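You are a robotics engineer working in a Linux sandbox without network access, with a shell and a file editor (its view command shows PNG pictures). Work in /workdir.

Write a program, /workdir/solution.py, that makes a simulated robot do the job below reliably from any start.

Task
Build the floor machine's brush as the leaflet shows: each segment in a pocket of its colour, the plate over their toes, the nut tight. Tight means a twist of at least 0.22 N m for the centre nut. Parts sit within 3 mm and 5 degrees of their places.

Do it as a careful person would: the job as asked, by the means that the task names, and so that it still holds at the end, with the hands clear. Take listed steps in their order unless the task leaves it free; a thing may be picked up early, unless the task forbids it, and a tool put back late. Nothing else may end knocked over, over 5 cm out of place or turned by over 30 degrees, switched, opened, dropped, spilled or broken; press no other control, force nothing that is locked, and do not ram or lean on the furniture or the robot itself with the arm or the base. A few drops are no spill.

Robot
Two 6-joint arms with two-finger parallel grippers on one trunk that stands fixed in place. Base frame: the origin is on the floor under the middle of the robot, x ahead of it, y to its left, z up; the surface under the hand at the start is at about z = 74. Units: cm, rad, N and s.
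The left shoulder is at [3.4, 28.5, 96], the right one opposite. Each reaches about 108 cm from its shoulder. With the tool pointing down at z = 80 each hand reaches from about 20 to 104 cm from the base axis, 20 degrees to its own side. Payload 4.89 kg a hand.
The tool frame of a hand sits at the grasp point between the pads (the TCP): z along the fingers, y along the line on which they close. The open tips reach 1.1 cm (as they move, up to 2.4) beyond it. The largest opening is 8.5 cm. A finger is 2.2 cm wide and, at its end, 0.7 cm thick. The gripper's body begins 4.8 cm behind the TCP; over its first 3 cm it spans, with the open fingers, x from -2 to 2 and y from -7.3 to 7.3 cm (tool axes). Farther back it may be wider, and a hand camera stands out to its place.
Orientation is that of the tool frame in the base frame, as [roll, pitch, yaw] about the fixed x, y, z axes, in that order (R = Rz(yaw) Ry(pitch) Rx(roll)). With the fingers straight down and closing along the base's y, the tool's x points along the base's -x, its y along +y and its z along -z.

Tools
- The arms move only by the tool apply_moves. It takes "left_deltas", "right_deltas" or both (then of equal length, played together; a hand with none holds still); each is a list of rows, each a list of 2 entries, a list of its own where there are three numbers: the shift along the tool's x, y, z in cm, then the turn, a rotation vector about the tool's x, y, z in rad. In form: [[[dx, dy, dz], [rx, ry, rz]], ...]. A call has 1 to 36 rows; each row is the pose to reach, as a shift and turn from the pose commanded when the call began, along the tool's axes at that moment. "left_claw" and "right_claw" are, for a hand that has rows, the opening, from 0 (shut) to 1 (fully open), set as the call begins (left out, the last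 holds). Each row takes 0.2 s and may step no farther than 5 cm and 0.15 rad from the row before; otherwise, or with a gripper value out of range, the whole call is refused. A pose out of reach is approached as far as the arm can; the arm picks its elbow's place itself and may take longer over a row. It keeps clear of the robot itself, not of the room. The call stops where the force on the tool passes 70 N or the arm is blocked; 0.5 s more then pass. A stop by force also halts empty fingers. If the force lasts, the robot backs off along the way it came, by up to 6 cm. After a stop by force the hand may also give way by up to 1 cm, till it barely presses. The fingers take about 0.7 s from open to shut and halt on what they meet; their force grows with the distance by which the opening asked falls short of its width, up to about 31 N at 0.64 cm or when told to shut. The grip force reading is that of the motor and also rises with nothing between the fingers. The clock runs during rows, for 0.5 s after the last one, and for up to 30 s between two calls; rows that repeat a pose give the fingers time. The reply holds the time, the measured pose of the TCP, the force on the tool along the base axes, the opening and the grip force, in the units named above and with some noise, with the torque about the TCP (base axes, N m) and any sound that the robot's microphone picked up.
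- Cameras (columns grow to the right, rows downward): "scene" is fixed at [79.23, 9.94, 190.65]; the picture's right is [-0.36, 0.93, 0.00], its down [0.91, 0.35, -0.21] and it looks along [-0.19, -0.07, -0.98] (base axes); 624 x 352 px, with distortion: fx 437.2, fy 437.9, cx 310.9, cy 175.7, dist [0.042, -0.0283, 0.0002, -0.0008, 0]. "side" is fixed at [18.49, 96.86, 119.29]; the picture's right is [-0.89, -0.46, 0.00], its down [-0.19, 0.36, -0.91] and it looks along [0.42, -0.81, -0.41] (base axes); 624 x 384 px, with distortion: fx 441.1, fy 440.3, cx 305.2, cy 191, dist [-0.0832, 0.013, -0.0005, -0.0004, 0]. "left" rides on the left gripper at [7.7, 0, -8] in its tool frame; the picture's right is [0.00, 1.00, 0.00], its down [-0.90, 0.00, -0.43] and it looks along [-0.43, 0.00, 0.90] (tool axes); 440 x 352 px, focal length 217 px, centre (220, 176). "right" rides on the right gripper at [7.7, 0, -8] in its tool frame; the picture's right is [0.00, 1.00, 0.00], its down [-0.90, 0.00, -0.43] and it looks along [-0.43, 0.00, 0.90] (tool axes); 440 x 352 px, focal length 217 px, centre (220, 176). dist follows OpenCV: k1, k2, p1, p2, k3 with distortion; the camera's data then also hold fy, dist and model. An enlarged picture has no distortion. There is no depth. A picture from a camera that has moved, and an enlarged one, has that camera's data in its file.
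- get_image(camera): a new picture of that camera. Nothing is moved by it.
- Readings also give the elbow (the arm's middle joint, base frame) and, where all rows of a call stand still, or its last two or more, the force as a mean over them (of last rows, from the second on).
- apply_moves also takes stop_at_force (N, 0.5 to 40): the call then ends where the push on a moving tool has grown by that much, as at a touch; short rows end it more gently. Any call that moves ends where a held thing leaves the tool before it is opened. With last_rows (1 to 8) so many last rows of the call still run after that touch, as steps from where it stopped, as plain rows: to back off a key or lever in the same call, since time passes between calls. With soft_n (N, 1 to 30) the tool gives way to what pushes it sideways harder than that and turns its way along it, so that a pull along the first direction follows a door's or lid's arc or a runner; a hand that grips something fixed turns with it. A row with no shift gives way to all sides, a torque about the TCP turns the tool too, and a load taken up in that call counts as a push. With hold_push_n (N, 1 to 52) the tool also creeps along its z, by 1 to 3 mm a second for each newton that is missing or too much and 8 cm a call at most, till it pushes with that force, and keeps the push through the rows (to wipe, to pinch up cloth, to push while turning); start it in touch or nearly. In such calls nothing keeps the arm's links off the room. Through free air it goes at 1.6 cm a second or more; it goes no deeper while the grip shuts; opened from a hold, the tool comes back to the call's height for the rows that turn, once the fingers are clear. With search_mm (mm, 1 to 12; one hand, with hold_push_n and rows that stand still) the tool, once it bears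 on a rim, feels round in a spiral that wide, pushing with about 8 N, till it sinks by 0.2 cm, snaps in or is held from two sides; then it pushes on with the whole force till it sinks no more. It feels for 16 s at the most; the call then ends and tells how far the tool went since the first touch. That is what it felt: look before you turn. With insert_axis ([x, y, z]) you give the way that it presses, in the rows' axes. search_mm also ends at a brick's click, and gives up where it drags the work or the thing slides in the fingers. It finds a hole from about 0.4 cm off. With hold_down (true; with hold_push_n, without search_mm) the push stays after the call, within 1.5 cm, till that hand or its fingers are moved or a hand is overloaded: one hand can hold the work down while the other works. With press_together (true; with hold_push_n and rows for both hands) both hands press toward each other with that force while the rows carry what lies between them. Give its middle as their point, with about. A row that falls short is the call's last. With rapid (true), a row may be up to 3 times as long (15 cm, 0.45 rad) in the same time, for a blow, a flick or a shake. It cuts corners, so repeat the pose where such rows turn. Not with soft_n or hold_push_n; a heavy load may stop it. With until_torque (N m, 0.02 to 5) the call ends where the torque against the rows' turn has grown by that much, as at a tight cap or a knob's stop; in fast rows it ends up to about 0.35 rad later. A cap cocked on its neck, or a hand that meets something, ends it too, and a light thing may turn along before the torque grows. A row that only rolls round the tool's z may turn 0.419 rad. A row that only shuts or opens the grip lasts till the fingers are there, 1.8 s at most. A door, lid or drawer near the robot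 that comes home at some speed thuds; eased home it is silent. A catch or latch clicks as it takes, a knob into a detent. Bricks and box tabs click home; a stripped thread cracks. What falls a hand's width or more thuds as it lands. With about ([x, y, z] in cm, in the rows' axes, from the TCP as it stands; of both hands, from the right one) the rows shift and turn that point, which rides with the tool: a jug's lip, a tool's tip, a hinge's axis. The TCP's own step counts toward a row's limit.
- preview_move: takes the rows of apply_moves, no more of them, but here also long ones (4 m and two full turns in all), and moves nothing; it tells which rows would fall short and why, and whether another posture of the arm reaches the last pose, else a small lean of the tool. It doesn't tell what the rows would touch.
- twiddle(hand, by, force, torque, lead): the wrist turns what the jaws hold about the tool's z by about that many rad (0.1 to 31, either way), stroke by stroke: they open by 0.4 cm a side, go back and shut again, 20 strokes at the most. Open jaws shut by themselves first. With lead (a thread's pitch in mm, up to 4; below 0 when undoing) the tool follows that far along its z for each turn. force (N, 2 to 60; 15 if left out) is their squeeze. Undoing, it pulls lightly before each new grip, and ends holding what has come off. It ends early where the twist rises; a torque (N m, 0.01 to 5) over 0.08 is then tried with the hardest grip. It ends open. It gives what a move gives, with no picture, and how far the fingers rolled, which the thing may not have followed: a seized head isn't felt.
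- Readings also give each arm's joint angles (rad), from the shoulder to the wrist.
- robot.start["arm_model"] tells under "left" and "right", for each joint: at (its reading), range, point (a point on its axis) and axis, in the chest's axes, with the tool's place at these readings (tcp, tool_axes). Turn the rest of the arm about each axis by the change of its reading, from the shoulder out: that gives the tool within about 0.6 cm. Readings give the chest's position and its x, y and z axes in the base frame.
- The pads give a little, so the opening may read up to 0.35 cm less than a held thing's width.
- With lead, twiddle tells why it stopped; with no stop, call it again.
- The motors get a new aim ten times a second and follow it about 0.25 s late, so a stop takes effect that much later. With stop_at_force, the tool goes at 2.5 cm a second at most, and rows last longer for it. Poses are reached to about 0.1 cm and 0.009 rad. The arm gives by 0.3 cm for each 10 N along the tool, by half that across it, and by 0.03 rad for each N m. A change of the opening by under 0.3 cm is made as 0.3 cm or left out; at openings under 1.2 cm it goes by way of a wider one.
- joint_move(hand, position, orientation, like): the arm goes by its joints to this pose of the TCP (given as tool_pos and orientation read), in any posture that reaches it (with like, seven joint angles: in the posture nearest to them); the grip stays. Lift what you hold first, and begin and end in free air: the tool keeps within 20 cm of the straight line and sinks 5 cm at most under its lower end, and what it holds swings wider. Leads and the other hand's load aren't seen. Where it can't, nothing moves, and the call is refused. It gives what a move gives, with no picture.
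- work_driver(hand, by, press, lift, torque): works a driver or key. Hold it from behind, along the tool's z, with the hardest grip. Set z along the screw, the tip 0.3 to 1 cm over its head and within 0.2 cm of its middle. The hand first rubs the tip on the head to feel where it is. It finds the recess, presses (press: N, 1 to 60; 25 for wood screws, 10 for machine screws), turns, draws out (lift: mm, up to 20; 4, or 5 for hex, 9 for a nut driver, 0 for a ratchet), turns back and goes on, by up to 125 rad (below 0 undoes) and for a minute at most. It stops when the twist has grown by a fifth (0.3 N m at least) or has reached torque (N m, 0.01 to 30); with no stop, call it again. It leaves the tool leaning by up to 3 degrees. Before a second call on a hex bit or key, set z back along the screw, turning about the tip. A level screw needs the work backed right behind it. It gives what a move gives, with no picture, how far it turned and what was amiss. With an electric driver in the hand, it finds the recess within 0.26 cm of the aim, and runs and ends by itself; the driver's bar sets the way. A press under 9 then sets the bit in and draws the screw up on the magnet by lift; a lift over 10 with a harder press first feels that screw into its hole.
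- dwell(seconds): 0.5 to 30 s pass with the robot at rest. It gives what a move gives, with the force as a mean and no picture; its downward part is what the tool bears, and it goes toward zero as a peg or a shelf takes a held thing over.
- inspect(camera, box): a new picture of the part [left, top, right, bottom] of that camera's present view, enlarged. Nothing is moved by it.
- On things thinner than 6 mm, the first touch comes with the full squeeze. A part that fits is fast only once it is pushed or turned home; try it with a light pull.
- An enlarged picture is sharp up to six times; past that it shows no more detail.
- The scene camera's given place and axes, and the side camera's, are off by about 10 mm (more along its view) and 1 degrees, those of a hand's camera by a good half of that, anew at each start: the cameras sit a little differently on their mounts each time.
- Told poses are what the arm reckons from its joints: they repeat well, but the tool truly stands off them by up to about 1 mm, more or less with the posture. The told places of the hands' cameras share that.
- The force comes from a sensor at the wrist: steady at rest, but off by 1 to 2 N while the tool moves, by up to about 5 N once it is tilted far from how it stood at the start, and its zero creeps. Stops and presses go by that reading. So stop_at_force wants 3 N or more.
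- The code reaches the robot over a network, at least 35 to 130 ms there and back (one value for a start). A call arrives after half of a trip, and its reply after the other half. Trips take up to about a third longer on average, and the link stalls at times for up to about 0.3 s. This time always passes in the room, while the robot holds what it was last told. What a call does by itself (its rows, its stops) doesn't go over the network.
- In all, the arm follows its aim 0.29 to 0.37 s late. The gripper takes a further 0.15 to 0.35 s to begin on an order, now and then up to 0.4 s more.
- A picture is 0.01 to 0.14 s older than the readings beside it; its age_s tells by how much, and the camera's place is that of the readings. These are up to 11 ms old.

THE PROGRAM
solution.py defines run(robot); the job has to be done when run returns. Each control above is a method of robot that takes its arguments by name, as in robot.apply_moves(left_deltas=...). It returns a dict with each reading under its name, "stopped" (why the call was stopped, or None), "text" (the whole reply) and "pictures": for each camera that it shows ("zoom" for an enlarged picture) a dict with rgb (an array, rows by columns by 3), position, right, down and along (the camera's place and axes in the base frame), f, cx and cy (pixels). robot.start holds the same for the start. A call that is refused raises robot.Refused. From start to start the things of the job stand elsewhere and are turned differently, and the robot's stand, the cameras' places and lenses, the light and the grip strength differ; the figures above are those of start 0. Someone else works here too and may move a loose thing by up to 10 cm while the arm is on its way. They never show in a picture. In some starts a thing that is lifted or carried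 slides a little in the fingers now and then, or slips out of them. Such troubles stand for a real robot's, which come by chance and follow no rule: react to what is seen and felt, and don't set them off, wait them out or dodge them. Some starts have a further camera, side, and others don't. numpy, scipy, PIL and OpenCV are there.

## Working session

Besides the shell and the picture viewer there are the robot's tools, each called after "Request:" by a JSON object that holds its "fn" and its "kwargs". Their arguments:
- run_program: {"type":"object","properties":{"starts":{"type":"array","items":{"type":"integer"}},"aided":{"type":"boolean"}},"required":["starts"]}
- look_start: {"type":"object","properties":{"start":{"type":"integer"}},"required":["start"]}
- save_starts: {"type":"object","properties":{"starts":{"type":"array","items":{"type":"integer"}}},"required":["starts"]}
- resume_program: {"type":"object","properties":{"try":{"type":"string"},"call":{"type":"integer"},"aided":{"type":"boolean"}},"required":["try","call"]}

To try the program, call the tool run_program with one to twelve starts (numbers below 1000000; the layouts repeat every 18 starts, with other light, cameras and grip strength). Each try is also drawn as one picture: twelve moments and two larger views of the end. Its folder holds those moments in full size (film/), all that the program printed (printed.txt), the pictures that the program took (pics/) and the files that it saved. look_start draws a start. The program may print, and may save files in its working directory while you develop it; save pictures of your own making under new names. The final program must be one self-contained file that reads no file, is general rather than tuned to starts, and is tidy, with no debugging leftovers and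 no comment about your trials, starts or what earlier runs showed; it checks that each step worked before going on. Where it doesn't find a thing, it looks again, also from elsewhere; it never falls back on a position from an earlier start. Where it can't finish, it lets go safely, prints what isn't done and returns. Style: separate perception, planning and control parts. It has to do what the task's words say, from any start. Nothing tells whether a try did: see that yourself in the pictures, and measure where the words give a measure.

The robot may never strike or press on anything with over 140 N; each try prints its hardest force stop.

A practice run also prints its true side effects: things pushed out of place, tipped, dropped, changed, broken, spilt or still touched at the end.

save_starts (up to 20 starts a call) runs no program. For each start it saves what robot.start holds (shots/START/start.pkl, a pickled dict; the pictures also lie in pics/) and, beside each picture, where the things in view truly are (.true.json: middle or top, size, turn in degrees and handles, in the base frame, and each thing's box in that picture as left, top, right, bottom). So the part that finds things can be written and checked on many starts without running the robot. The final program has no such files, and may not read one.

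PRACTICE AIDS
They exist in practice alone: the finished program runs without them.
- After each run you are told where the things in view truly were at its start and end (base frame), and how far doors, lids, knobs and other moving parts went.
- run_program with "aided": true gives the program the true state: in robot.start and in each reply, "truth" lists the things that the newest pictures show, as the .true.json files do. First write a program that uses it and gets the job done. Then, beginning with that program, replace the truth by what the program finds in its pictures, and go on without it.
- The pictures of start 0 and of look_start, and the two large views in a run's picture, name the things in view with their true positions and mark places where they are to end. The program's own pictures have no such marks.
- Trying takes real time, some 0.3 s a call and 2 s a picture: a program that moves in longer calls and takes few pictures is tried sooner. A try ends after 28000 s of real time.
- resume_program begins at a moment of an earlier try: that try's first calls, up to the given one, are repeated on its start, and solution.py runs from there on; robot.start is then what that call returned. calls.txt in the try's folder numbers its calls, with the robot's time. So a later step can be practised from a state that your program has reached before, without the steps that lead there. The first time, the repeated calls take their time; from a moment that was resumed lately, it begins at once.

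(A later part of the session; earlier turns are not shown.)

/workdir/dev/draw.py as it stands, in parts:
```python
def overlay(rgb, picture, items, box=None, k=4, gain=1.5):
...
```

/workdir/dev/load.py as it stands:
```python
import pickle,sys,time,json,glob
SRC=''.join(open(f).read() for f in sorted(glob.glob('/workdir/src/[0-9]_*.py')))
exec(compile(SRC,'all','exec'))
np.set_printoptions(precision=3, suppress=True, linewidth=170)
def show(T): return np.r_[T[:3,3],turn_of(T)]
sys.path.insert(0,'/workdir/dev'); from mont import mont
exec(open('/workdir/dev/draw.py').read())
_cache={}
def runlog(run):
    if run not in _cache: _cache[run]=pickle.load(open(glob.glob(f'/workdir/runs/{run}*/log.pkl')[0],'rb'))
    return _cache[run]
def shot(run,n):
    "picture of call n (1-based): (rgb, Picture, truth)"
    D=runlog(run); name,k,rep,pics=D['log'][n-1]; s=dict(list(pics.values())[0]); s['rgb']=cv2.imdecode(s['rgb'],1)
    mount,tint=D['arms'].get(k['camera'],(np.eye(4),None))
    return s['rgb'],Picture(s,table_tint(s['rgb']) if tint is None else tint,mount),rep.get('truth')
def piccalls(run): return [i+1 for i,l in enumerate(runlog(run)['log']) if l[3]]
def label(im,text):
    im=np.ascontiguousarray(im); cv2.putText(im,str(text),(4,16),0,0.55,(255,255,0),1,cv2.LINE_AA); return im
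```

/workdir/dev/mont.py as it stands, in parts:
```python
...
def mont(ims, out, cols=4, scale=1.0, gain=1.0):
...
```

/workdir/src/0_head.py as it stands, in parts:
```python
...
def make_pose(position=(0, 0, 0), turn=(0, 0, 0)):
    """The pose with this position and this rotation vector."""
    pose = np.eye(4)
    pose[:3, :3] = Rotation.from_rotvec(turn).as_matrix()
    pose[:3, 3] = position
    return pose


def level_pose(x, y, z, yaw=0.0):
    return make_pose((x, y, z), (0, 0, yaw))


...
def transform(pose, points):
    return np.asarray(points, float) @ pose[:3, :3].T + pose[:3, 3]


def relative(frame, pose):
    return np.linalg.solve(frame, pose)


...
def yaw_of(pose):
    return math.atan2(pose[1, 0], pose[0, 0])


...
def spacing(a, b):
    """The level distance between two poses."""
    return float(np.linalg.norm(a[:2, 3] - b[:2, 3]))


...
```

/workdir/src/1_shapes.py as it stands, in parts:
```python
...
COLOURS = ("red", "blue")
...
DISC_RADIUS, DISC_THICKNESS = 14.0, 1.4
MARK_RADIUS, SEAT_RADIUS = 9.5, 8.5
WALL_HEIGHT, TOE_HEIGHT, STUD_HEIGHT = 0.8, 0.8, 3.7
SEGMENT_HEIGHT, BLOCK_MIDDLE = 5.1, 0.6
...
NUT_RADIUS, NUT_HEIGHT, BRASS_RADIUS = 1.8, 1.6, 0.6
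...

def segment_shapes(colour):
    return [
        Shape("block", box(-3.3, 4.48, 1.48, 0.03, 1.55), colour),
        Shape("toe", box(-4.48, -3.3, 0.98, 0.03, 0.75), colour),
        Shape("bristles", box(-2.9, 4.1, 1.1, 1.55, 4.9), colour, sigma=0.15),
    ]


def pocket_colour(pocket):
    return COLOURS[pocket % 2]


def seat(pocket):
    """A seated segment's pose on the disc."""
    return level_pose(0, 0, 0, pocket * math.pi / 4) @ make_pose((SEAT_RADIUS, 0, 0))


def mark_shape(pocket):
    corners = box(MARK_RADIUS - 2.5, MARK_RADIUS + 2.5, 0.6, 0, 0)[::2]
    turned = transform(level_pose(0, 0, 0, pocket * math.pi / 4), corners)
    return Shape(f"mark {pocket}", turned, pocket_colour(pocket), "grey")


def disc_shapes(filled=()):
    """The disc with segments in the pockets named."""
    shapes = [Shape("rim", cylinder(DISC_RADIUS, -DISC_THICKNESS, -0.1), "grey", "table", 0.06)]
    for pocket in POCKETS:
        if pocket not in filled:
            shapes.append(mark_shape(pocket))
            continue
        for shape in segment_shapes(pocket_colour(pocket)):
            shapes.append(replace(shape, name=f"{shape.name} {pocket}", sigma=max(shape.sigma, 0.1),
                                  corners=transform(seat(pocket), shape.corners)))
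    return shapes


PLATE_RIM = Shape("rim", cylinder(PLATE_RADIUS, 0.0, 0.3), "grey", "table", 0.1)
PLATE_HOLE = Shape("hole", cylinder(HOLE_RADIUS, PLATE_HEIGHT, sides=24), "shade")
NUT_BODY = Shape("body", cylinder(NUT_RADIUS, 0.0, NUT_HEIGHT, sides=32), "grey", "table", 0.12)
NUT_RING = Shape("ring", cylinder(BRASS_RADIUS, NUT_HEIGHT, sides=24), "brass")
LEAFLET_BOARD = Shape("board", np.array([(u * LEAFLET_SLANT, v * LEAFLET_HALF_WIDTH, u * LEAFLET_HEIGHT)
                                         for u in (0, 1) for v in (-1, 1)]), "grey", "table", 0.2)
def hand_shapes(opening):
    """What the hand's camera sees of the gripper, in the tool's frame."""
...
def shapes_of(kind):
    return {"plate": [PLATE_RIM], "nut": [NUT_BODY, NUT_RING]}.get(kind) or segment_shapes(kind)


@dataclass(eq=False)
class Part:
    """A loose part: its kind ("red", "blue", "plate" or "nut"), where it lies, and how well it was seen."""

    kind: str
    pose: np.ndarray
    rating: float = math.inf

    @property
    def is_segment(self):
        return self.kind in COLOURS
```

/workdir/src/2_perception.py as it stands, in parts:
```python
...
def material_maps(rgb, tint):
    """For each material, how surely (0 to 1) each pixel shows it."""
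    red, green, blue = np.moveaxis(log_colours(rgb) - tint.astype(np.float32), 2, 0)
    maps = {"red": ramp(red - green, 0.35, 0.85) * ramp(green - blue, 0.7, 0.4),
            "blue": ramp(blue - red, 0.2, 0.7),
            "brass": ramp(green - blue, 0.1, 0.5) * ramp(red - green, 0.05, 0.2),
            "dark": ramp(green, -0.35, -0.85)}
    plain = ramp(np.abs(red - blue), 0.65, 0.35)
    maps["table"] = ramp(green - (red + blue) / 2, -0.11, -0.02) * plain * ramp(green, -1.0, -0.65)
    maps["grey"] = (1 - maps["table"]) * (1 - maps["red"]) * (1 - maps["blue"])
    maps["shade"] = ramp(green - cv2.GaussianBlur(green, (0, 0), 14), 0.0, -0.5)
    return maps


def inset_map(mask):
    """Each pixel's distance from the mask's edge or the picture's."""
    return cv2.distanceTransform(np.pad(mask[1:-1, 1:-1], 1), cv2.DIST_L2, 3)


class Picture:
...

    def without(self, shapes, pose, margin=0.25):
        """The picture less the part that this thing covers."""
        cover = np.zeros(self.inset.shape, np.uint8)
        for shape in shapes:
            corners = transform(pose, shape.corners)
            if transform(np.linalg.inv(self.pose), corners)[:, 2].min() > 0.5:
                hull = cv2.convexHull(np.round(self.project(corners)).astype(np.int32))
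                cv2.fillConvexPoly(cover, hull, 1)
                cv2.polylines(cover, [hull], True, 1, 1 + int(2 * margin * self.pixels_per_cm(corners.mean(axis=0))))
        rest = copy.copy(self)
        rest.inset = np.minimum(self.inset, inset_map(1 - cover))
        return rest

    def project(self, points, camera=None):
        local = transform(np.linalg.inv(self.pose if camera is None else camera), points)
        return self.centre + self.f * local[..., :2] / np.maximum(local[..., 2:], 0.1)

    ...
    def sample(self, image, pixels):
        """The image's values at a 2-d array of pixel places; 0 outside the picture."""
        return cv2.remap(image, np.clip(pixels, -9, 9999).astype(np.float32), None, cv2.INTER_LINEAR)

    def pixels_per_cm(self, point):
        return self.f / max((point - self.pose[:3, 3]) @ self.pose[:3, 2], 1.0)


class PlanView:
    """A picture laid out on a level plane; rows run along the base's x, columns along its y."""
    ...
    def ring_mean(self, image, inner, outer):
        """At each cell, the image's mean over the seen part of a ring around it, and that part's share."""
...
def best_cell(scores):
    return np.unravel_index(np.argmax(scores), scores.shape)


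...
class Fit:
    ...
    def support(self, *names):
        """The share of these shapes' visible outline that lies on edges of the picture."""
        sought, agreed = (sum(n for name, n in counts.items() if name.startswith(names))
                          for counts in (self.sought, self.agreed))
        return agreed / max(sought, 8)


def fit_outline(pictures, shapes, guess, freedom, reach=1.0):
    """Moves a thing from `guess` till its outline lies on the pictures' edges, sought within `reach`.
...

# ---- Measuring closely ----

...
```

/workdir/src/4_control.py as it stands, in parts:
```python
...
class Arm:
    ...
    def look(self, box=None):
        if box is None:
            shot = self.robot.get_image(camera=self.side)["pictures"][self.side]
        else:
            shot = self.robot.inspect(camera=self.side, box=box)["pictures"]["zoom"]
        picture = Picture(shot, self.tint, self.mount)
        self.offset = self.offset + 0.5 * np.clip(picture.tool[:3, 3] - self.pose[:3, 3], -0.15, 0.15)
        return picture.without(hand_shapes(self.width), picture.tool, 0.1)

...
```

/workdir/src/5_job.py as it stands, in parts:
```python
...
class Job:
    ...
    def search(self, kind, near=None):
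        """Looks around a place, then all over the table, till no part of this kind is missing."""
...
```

```bash
cd /workdir && cp -r src src_v1 && python - <<'E'
import re
def sub(path, old, new, count=1):
    s=open(path).read(); assert old in s, old; open(path,'w').write(s.replace(old,new,count))

# ---------------- shapes
p='src/1_shapes.py'
sub(p,'WALL_HEIGHT, TOE_HEIGHT, STUD_HEIGHT = 0.8, 0.8, 3.7','WALL_HEIGHT, TOE_HEIGHT, STUD_HEIGHT = 0.8, 0.8, 3.7')
sub(p,'''def segment_shapes(colour):''','''def placed(shapes, pose):
    return [replace(shape, corners=transform(pose, shape.corners)) for shape in shapes]


def segment_shapes(colour):''')
sub(p,'''        if pocket not in filled:
            shapes.append(mark_shape(pocket))
            continue
        for shape in segment_shapes(pocket_colour(pocket)):
            shapes.append(replace(shape, name=f"{shape.name} {pocket}", sigma=max(shape.sigma, 0.1),
                                  corners=transform(seat(pocket), shape.corners)))
    return shapes
''','''        if pocket in filled:
            shapes += [replace(shape, name=f"{shape.name} {pocket}", sigma=max(shape.sigma, 0.1))
                       for shape in placed(segment_shapes(pocket_colour(pocket)), seat(pocket))]
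        else:
            shapes.append(mark_shape(pocket))
    return shapes
''')
sub(p,'''@dataclass(eq=False)
class Part:
    """A loose part: its kind ("red", "blue", "plate" or "nut"), where it lies, and how well it was seen."""

    kind: str
    pose: np.ndarray
    rating: float = math.inf

    @property
    def is_segment(self):
        return self.kind in COLOURS
''','''def middle_of(kind):
    """The middle of a part's bulk, in its own frame."""
    return np.array({"plate": (0, 0, 0.15), "nut": (0, 0, NUT_HEIGHT / 2)}.get(kind, (BLOCK_MIDDLE, 0, SEGMENT_HEIGHT / 2)))


@dataclass(eq=False)
class Part:
    """A loose part: its kind ("red", "blue", "plate" or "nut"), where it lies, and how well it was seen.

    It counts as fallen unless it stands upright on the table.
    """

    kind: str
    pose: np.ndarray
    rating: float = math.inf
    fallen: bool = False

    @property
    def is_segment(self):
        return self.kind in COLOURS

    @property
    def middle(self):
        return transform(self.pose, middle_of(self.kind))

    @property
    def shapes(self):
        return placed(shapes_of(self.kind), self.pose)
''')

# ---------------- perception
p='src/2_perception.py'
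sub(p,'''    maps["shade"] =''','''    maps["black"] = maps["grey"] * np.maximum(maps["dark"], maps["brass"])
    maps["shade"] =''')
s=open(p).read()
a=s.index('    def without(self'); b=s.index('    def project(self')
s=s[:a]+'''    def cover(self, shapes, margin=0.0):
        """The pixels that these placed shapes cover."""
        mask = np.zeros(self.inset.shape, np.uint8)
        for shape in shapes:
            depths = (shape.corners - self.pose[:3, 3]) @ self.pose[:3, 2] - 1
            ahead, behind = depths > 0, depths <= 0
            shares = (depths[ahead, None] / (depths[ahead, None] - depths[behind]))[..., None]
            cuts = shape.corners[ahead, None] * (1 - shares) + shape.corners[behind] * shares
            corners = np.vstack([shape.corners[ahead], cuts.reshape(-1, 3)])
            if len(corners):
                hull = cv2.convexHull(np.round(self.project(corners)).astype(np.int32))
                cv2.fillConvexPoly(mask, hull, 1)
                scale = self.pixels_per_cm(shape.corners[ahead].mean(axis=0))
                cv2.polylines(mask, [hull], True, 1, 1 + int(2 * margin * scale))
        return mask > 0

    def without(self, shapes, margin=0.25):
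        """The picture less what these placed shapes cover."""
        rest = copy.copy(self)
        rest.inset = np.minimum(self.inset, inset_map(np.uint8(~self.cover(shapes, margin))))
        return rest

'''+s[b:]
a=s.index('# ---- Measuring closely ----')
s=s[:a]+'''# ---- Finding a part that may lie anyhow ----

def tumbled_shapes(kind):
    """The shapes by which a part is known whatever lies behind it; the first has its material."""
    return {"plate": [replace(PLATE_RIM, outside=None), PLATE_HOLE],
            "nut": [replace(NUT_BODY, inside="black", outside=None), NUT_RING]}.get(kind) or segment_shapes(kind)


class Evidence:
    """What one picture tells of a lost part.

    It speaks for a place that shows the part's material where nothing known accounts for that, and
    against a place that shows something else and is not screened by a known thing.
    """

    def __init__(self, picture, kind, known):
        material = tumbled_shapes(kind)[0].inside
        expected, self.screen = np.zeros((2, *picture.inset.shape), np.float32)
        for shape in sorted(known, key=lambda shape: (round(shape.corners[:, 2].max()), shape.inside == material)):
            cover = picture.cover([shape], 0.35 * (shape.inside == material))
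            expected[cover], self.screen[cover] = shape.inside == material, shape.corners[:, 2].max()
        shown, visible = picture.maps[material], picture.inset > 0
        self.pro = cv2.morphologyEx(shown * (1 - expected) * visible, cv2.MORPH_OPEN, np.ones((3, 3), np.uint8))
        self.con = (1 - shown) * visible
        self.picture = picture.without([shape for shape in known if shape.inside == material and kind in COLOURS])
        self.blurred = np.dstack([cv2.GaussianBlur(self.pro, (0, 0), 2), cv2.GaussianBlur(self.con, (0, 0), 2), self.screen])

    def weigh(self, points):
        """From -1 to 1, how well the part could be at each of a 2-d array of points."""
        pro, con, screen = np.moveaxis(self.picture.sample(self.blurred, self.picture.project(points)), -1, 0)
        return pro - con * (points[..., 2] > screen - 0.3)

    def rate(self, part):
        """How much of what speaks for the part there it covers, less what speaks against it, up to 1."""
        cover = self.picture.cover(part.shapes)
        nearby = self.pro[self.picture.cover(part.shapes, 1.2)].sum()
        against = self.con[cover & (self.screen < part.middle[2] + 0.3)].sum()
        return (self.pro[cover].sum() - against) / max(nearby, 0.25 * cover.sum(), 1)

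    def spots(self, world_floor, disc):
        """The two places on the table or the disc that speak most for the part."""
        view = PlanView(self.picture, world_floor + 2)
        near_table, _ = view.ring_mean(view["table"], 3, 9)
        on_disc = np.linalg.norm(view.points - disc[:3, 3], axis=2) < DISC_RADIUS
        pro = self.picture.sample(self.pro, view.pixels)
        scores = (view.ring_mean(pro, 0, 1.3)[0] + 0.3 * view.ring_mean(pro, 0, 3.5)[0]) * ((near_table > 0.25) | on_disc)
        found = []
        while len(found) < 2 and scores.max() > 0.6:
            found.append(view.points[best_cell(scores)])
            scores[np.linalg.norm(view.points - found[-1], axis=2) < 7] = 0
        return found


def sift_poses(evidences, kind, around, floor):
    """A few unlike poses near a point that suit the evidence best, found by many random descents at once."""
    random, middle = np.random.default_rng(0), middle_of(kind)
    corners = np.vstack([shape.corners for shape in shapes_of(kind)]) - middle
    ends = corners[random.integers(len(corners), size=(2, 48))]
    points = 0.94 * np.vstack([corners[::math.ceil(len(corners) / 24)], 0.7 * ends[0] + 0.3 * ends[1]])

    def score(turns, places):
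        spread = points @ turns.as_matrix().transpose(0, 2, 1) + places[:, None]
        sunk = np.maximum(floor - spread[..., 2].min(axis=1), 0)
        return np.mean([evidence.weigh(spread) for evidence in evidences], axis=(0, 2)) - 0.5 * sunk

    turns = Rotation.from_quat(random.normal(size=(2400, 4)))
    places = around + random.normal(size=(len(turns), 3)) * 2.5
    scores = score(turns, places)
    for stride in np.geomspace(1.6, 0.15, 48):
        steps = random.normal(size=(2, len(scores), 3)) * stride
        new_turns, new_places = Rotation.from_rotvec(0.25 * steps[0]) * turns, places + 0.6 * steps[1]
        new_scores = score(new_turns, new_places)
        better = new_scores > scores
        scores = np.maximum(scores, new_scores)
        keep = np.argsort(-scores)[:math.ceil(0.93 * len(scores))]
        turns = Rotation.from_quat(np.where(better[:, None], new_turns.as_quat(), turns.as_quat())[keep])
        places, scores = np.where(better[:, None], new_places, places)[keep], scores[keep]
    poses, axes = [], slice(0 if kind in COLOURS else 2, 3)
    for turn, place in zip(turns.as_rotvec(), places):
        pose = make_pose(place, turn)
        if all(np.abs(np.diag(relative(other, pose))[axes]).min() < 0.95 or spacing(other, pose) > 1 for other in poses):
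            poses.append(pose)
    flips = math.pi * np.vstack([np.zeros(3), np.eye(3)])[:4 if kind in COLOURS else 2]
    return [pose @ make_pose(turn=flip) @ make_pose(-middle) for pose in poses[:4] for flip in flips]


def fit_tumbled(evidences, kind, guess):
    """The part fitted to several pictures with all six freedoms, and rated by its cover and edges."""
    pictures, shapes = [evidence.picture for evidence in evidences], tumbled_shapes(kind)
    fit = fit_outline(pictures, shapes, guess, (1, 1, 1, 0.3, 0.3, 0.3), 0.8)
    part = Part(kind, fit.pose, fallen=True)
    part.rating = np.mean([evidence.rate(part) for evidence in evidences]) + 0.3 * fit.support("block", "toe", "hole", "ring")
    return part


def locate_part(evidences, kind, around, floor):
    """The part that several pictures show near a point, however it lies. Or None."""
    guesses = sift_poses(evidences, kind, around, floor)
    best = max((fit_tumbled(evidences, kind, guess) for guess in guesses), key=lambda part: part.rating)
    return best if best.rating > 0.6 else None


'''+s[a:]
open(p,'w').write(s)
sub('src/4_control.py','picture.without(hand_shapes(self.width), picture.tool, 0.1)','picture.without(placed(hand_shapes(self.width), picture.tool), 0.1)')
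E
cat dev/draw.py; cat > dev/t_fallen.py <<'E'
exec(open('/workdir/dev/load.py').read())
import re
def truth_world(run,n,skip):
    "known shapes from the truth (all standing things), disc from the trace"
    lines=open(f'runs/{run}/trace.txt').read().split('\n')
    d=[l for l in lines if ('disc True' in l or 'calib' in l) and int(l[1:].split()[0])<=n][-1]
    x,y,z,a=map(float,re.search(r'\(([^)]*)\)',d).group(1).split(',')); disc=level_pose(x,y,z,math.radians(a))
    w=[l for l in lines if ' world ' in l][0]
    x,y,z,a=map(float,re.search(r'\(([^)]*)\)',w).group(1).split(',')); leaf=level_pose(x,y,z,math.radians(a))
    return disc,leaf
run,kind=sys.argv[1:3]; filled=set(map(int,sys.argv[3].split(','))); calls=list(map(int,sys.argv[4:]))
disc,leaf=truth_world(run,calls[0],None); D=runlog(run)['log']
known=placed(disc_shapes(filled),disc)
if run=='011_start10': known+=Part('red',level_pose(69.15,44.6,74,math.radians(93))).shapes
evs=[];rgbs=[]
for n in calls:
    rgb,p,truth=shot(run,n); side=D[n-1][1]['camera']; w=[l[2][side+'_width'] for l in D[:n] if side+'_width' in l[2]][-1]
    p=p.without(placed(hand_shapes(w),p.tool),0.1).without(placed([LEAFLET_BOARD],leaf))
    evs.append(Evidence(p,kind,known)); rgbs.append(rgb); print(n,np.round(evs[-1].spots(74,disc),1).tolist())
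print([(t['centre'],t['yaw'],t['tilt']) for t in truth if t['tilt']>20 and 'segment' in t['name']])
around=min((s for e in evs for s in e.spots(74,disc)),key=lambda s:np.linalg.norm(s-[t['centre'] for t in truth if t['tilt']>20 and 'segment' in t['name']][0]))
t0=time.time(); G=sift_poses(evs,kind,around,74); t1=time.time()
P=sorted((fit_tumbled(evs,kind,g) for g in G),key=lambda q:-q.rating); print(t1-t0,time.time()-t1)
for q in P[:7]: print(round(q.rating,2),transform(q.pose,[0,0,2.55]).round(2),round(math.degrees(yaw_of(q.pose)),1),round(math.degrees(math.acos(q.pose[2,2])),1))
mont([overlay(rgb,e.picture,[(shapes_of(kind),P[0].pose,(0,255,255))],k=1,gain=1.3) for rgb,e in zip(rgbs,evs)],'view/m.png',cols=4)
E
python dev/t_fallen.py 011_start3 blue 0,2,4,6 106 108 110 114; python - <<'E'
exec(open('/workdir/dev/load.py').read())
print(piccalls('011_start5')[-9:],piccalls('011_start10')[-12:])
E
grep PICK runs/011_start5/trace.txt runs/011_start10/trace.txt | cut -c1-120
```

```text
def overlay(rgb, picture, items, box=None, k=4, gain=1.5):
    "items: list of (shapes, pose, colour)"
    im=np.clip(rgb*gain,0,255).astype(np.uint8)
    im=cv2.resize(im,None,fx=k,fy=k,interpolation=cv2.INTER_CUBIC)
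    for shapes,pose,col in items:
        for shape,pts,n in outline_samples(picture,shapes,pose):
            for u,v in picture.project(transform(pose,pts)):
                cv2.circle(im,(int(((u+.5)*k-.5)*16),int(((v+.5)*k-.5)*16)),20,col if shape.sigma<0.12 else (255,255,0),-1,cv2.LINE_AA,4)
    if box: im=im[box[1]*k:box[3]*k,box[0]*k:box[2]*k]
    return im
106 [[72.5, -30.0, 76.0]]
108 [[73.0, -30.0, 76.0], [78.2, -60.0, 76.0]]
110 [[77.0, -63.5, 76.0], [72.8, -30.0, 76.0]]
114 [[76.5, -61.8, 76.0], [72.8, -30.0, 76.0]]
[([72.4, -30.7, 75.4], 50.0, 93)]
0.5115475654602051 0.6594879627227783
0.73 [ 73.02 -30.01  77.16] -78.1 106.1
0.7 [ 73.06 -30.45  76.83] 110.3 101.4
0.65 [ 72.57 -29.18  78.39] -94.0 120.4
0.62 [ 72.51 -29.77  77.83] 162.3 107.4
0.6 [ 72.54 -29.81  77.39] 94.4 119.4
0.58 [ 71.6  -29.54  76.41] 68.9 68.0
0.57 [ 71.77 -30.27  78.17] -37.2 100.6
[110, 112, 114, 116, 118, 121, 123, 125, 127] [45, 53, 57, 60, 69, 75, 77, 79, 81, 83, 85, 88]
runs/011_start5/trace.txt:[34 53s] PICK red (75.17,45.76,74.02,2.8) left pocket 0  3.14 0 0 0.2
runs/011_start5/trace.txt:[49 86s] PICK red (76.52,57.83,74.02,174.9) left pocket 2  0 0 0 0.8
runs/011_start5/trace.txt:[65 120s] PICK red (86.65,-30.74,74.02,-35.5) right pocket 6  0 0 0 0.6
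runs/011_start5/trace.txt:[81 151s] PICK red (79.35,-17.52,74.02,146.1) right pocket 4  0 0 0 1.2
runs/011_start10/trace.txt:[35 61s] PICK red (90.14,-38.01,73.97,-89.8) right pocket 2  0 0 0 0.2
runs/011_start10/trace.txt:[51 94s] PICK red (66.47,-36.12,73.97,-158.6) right pocket 4  0 0 0 0.3
runs/011_start10/trace.txt:[67 128s] PICK red (75.50,43.19,73.97,106.0) left pocket 6 relay 3.14 0 -0.22 109.3
runs/011_start10/trace.txt:[81 155s] PICK red (75.20,42.89,73.97,94.9) left pocket 6 relay 3.14 0 -0.22 110.2
runs/011_start10/trace.txt:[83 160s] PICK red (69.39,44.66,73.97,90.7) left pocket 0  3.14 0 0 0.6
```

```bash
cd /workdir && python - <<'E'
def sub(path, old, new, count=1):
    s=open(path).read(); assert old in s, old; open(path,'w').write(s.replace(old,new,count))
p='src/2_perception.py'
sub(p,'''    def rate(self, part):''','''    def rays(self, around, random, count=24):
        """The directions of some lines of sight that speak for the part near this point."""
        picture = self.picture
        pixels = np.argwhere(self.pro > 0.5)[:, ::-1]
        pixels = pixels[np.linalg.norm(pixels - picture.project(around), axis=1) < 7 * picture.pixels_per_cm(around)]
        pixels = random.permutation(pixels)[:count]
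        return np.column_stack([(pixels - picture.centre) / picture.f, np.ones(len(pixels))]) @ picture.pose[:3, :3].T

    def rate(self, part):''')
sub(p,'''    def score(turns, places):
        spread = points @ turns.as_matrix().transpose(0, 2, 1) + places[:, None]
        sunk = np.maximum(floor - spread[..., 2].min(axis=1), 0)
        return np.mean([evidence.weigh(spread) for evidence in evidences], axis=(0, 2)) - 0.5 * sunk
''','''    half = np.quantile(np.abs(corners), 0.8, axis=0)
    sights = [(evidence.picture.pose[:3, 3], ray) for evidence in evidences for ray in evidence.rays(around, random)]
    if not sights:
        return []
    eyes, rays = np.transpose(sights, (1, 0, 2))

    def score(turns, places):
        axes = turns.as_matrix()
        spread = points @ axes.transpose(0, 2, 1) + places[:, None]
        suited = np.mean([evidence.weigh(spread) for evidence in evidences], axis=(0, 2))
        slopes = rays @ axes + 1e-9
        passing, within = (places[:, None] - eyes) @ axes / slopes, half / np.abs(slopes)
        missed = (passing - within).max(axis=2) - (passing + within).min(axis=2)
        covered = np.mean(1 / (1 + np.maximum(missed, 0)), axis=1)
        return suited + covered - 0.5 * np.maximum(floor - spread[..., 2].min(axis=1), 0)
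''')
sub(p,'''    best = max((fit_tumbled(evidences, kind, guess) for guess in guesses), key=lambda part: part.rating)
    return best if best.rating > 0.6 else None''','''    best = max((fit_tumbled(evidences, kind, guess) for guess in guesses), key=lambda part: part.rating, default=None)
    return best if best and best.rating > 0.6 else None''')
E
python dev/t_fallen.py 011_start3 blue 0,2,4,6 106 108 110 114 | tail -9; cp view/m.png view/a.png;  python dev/t_fallen.py 011_start5 red 0,2,6 93 95 99 101 103| tail -14; cp view/m.png view/b.png; python dev/t_fallen.py 011_start10 red 2,4 75 77 81 83 | tail -13; python - <<'E'
import cv2,numpy as np
ims=[cv2.imread(f'/workdir/view/{n}.png')[:352,:1760] for n in 'abm']
cv2.imwrite('/workdir/view/m.png',np.vstack(ims))
E
```

```text
[([72.4, -30.7, 75.4], 50.0, 93)]
0.9880218505859375 0.7485885620117188
1.21 [ 72.45 -30.78  75.47] 50.5 91.1
1.19 [ 72.43 -30.79  75.5 ] 50.3 91.1
1.1 [ 72.59 -30.88  74.68] 49.7 68.1
1.07 [ 73.19 -29.87  75.5 ] -129.4 91.1
1.02 [ 73.36 -30.01  74.49] -129.6 67.3
1.0 [ 73.24 -29.51  75.05] -129.9 83.1
0.99 [ 72.24 -31.11  75.1 ] 48.5 72.2
93 [[69.5, 9.2, 76.0]]
95 [[67.0, 13.8, 76.0], [71.8, 8.5, 76.0]]
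99 []
101 []
75 [[73.5, 43.8, 76.0]]
77 [[74.0, 42.8, 76.0]]
81 [[73.2, 43.5, 76.0]]
83 [[73.5, 43.2, 76.0]]
[([74.1, 43.0, 75.4], 95.0, 93)]
1.0534920692443848 0.7308084964752197
1.18 [74.11 43.02 75.46] 94.4 91.0
1.17 [74.1  42.97 75.51] 94.5 91.7
1.07 [74.04 44.16 75.42] -85.3 90.0
1.04 [74.1  42.93 75.96] 93.8 69.1
1.03 [74.07 43.07 76.08] 94.4 67.4
1.0 [74.04 44.52 75.55] -84.6 92.9
0.98 [74.1  43.26 75.46] -85.9 90.5Traceback (most recent call last):
  File "/workdir/dev/t_fallen.py", line 17, in <module>
    rgb,p,truth=shot(run,n); side=D[n-1][1]['camera']; w=[l[2][side+'_width'] for l in D[:n] if side+'_width' in l[2]][-1]
                ~~~~^^^^^^^
  File "<string>", line 14, in shot
IndexError: list index out of range
```

View /workdir/view/m.png

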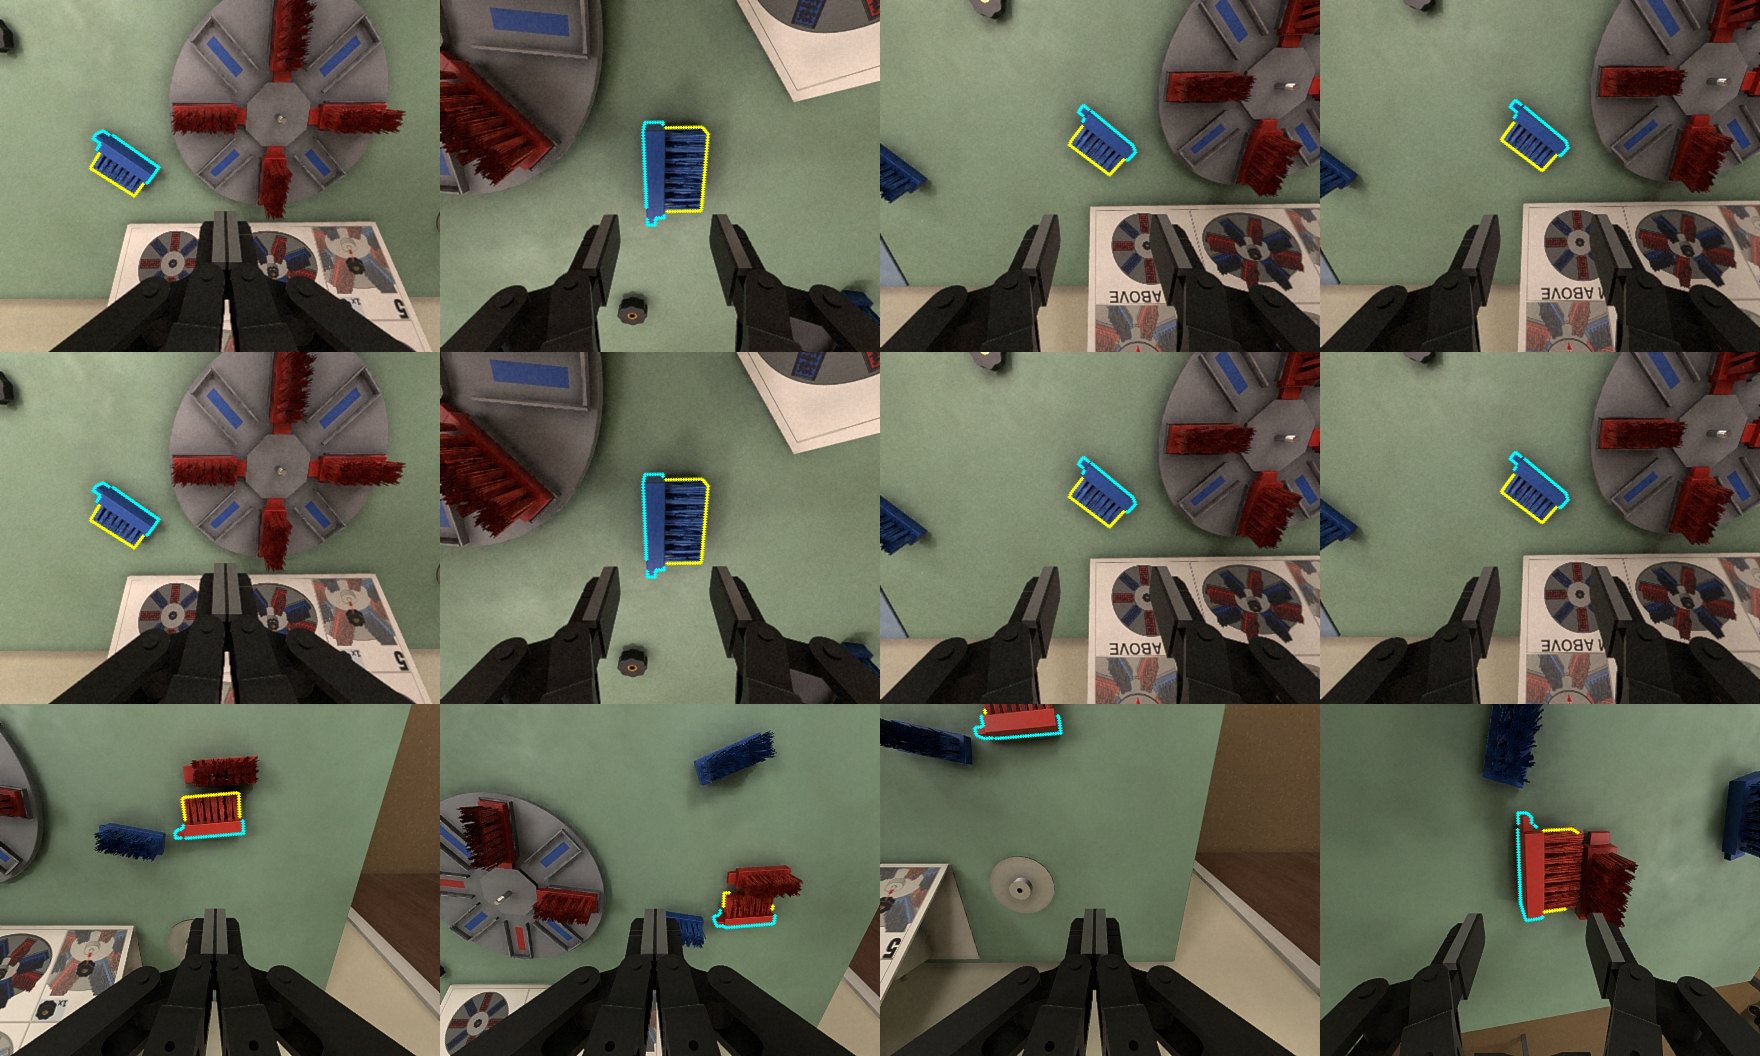

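```bash
cd /workdir && python - <<'E'
import pickle,numpy as np
s=pickle.load(open('shots/0/start.pkl','rb'))
print(np.round(s['arm_model']['left']['range'],2).tolist(), np.round(s['arm_model']['left']['at'],2))
print(list(s['pictures']), [k for k in s])
E
cat dev/t_plan.py; sed -n 1,3p runs/011_start5/calls.txt
```

```text
[[-2.97, 2.97], [-1.66, 1.95], [0.0, 0.0], [0.03, 2.86], [-1.15, 4.76], [-2.97, 2.97], [-3.05, 3.05]] [0.19 0.05 0.   1.76 1.8  1.57 0.19]
['scene', 'right', 'left', 'side'] ['stopped', 'text', 'time', 'left_tool_pos', 'left_orientation', 'left_wrist_force', 'left_moment', 'left_width', 'left_finger_force', 'left_joint angles', 'left_elbow', 'right_tool_pos', 'right_orientation', 'right_wrist_force', 'right_moment', 'right_width', 'right_finger_force', 'right_joint angles', 'right_elbow', 'chest position', 'chest axes', 'pictures', 'arm_model']
exec(open('/workdir/dev/load.py').read())
import os
if not os.path.exists('dev/layouts.pkl'):
    out={}
    for i in range(18):
        s=pickle.load(open(f'shots/{i}/start.pkl','rb')); T={}
        for f in glob.glob(f'shots/{i}/pics/*.true.json'):
            for t in json.load(open(f))['things']: T[(t['name'],tuple(t['centre']))]=t
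        pics=[Picture(s['pictures'][c],table_tint(s['pictures'][c]['rgb']),np.eye(4)) for c in ('left','right')]
        out[i]=(list(T.values()),find_leaflet(pics,74),s['arm_model'])
    pickle.dump(out,open('dev/layouts.pkl','wb'))
LAY=pickle.load(open('dev/layouts.pkl','rb'))
rng=np.random.default_rng(int(sys.argv[1]) if len(sys.argv)>1 else 0)
chest=make_pose((0,0,96))
for i,(T,leaf,model) in LAY.items():
    t0=time.time(); w=World(leaflet=leaf)
    segs=[t for t in T if 'segment' in t['name']]
    for sd in (1,-1):
        own=[t for t in segs if (t['centre'][1]>[d for d in T if 'disc' in d['name']][0]['centre'][1])==(sd>0)]
        for t,c in zip(own,rng.permutation(['red','red','blue','blue'])): w.note(Part(str(c),level_pose(*t['centre'][:2],74,math.radians(t['yaw']))))
    for t in T:
        if 'disc' in t['name']: w.disc=level_pose(*t['centre'][:2],75.4,math.radians(t['yaw']))
        for k in ('plate','nut'):
            if k in t['name']: w.note(Part(k,level_pose(*t['centre'][:2],74)))
    P=Planner(w,{h:Linkage(model[h],chest) for h in ('left','right')}); pose={h:P.rest_pose(h) for h in ('left','right')}
    rows=0; line=''; busy='left'
    def go(h,g,balls):
        global rows
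        rows+=len(P.route(h,pose[h],g,balls)); pose[h]=g
    try:
      for h in ('right','left'):
        for turn,pitch,aside in ((-1.5, 0.0, (0, 5)), (-0.7, 0.45, (-4, 0)), (0.0, 0.0, (0, -7)), (0.0, 0.1, (0, 7)),(0.7, -0.3, (-3, 0)), (1.5, 0.1, (0, -5))):
            like=level_pose(0,0,0,P.linkages[h].posture(w.disc@FINGERS_DOWN)[0]+math.pi+turn)@FINGERS_DOWN@make_pose(turn=(0,pitch,0))
            v=P.viewpoint(h,w.disc[:3,3]+(*aside,0),26,0.25,like,hand_balls(8.5)); go(h,v,hand_balls(8.5))
            if angle_between(v,like)>0.05: line+=f'~{angle_between(v,like):.1f}'
        if h=='right': go(h,P.rest_pose(h),hand_balls(8.5))
      for kind in ['red']*4+['blue']*4+['plate','nut']:
        for _ in range(3):
            p=P.next_plan(kind,busy); h=p.side
            if h!=busy: go(busy,P.rest_pose(busy),hand_balls(5))
            busy=h; g=p.grip
            go(h,p.part.pose@g.tool@make_pose((0,0,-LIFT)),hand_balls(5)); w.loose.remove(p.part)
            line+=f" {kind[0]}{h[0].upper()}{p.cost:.0f}"+(f"[{g.pitch},{g.roll}]" if g.effort else '')
            g=replace(g,roll=0.0); balls=hand_balls(3,Part(kind,np.linalg.inv(g.tool)))
            if p.relay:
                spot=P.free_spot(h,g,p.pocket,p.part.pose); line+=f"->{spot[:2,3]}"
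                go(h,shifted(spot@g.tool,LIFT*UP),balls); w.note(Part(kind,spot)); continue
            if kind in COLOURS:
                like=w.disc@seat(p.pocket)@g.tool
                v=P.viewpoint(h,transform(w.disc,mark_shape(p.pocket).corners.mean(0)),18.5,0.05,like,balls); go(h,v,balls)
                go(h,shifted(like,6.6*UP),balls); w.filled.add(p.pocket)
            else:
                like=level_pose(0,0,0,yaw_of(pose[h]))@FINGERS_DOWN
                v=P.viewpoint(h,w.disc[:3,3],27,0.03 if kind=='plate' else 0.2,like,balls); go(h,v,balls)
                go(h,level_pose(*w.disc[:2,3],85.5,yaw_of(v))@FINGERS_DOWN,balls)
            if angle_between(v,like)>0.05: line+=f'~{angle_between(v,like):.1f}'
            break
    except Exception as e: line+=f' !!! {e!r}'
    print(i,leaf[:2,3].round(),line,'rows',rows,f'{time.time()-t0:.1f}s')
1 2.0 s apply_moves
2 2.0 s get_image
3 4.2 s apply_moves
```

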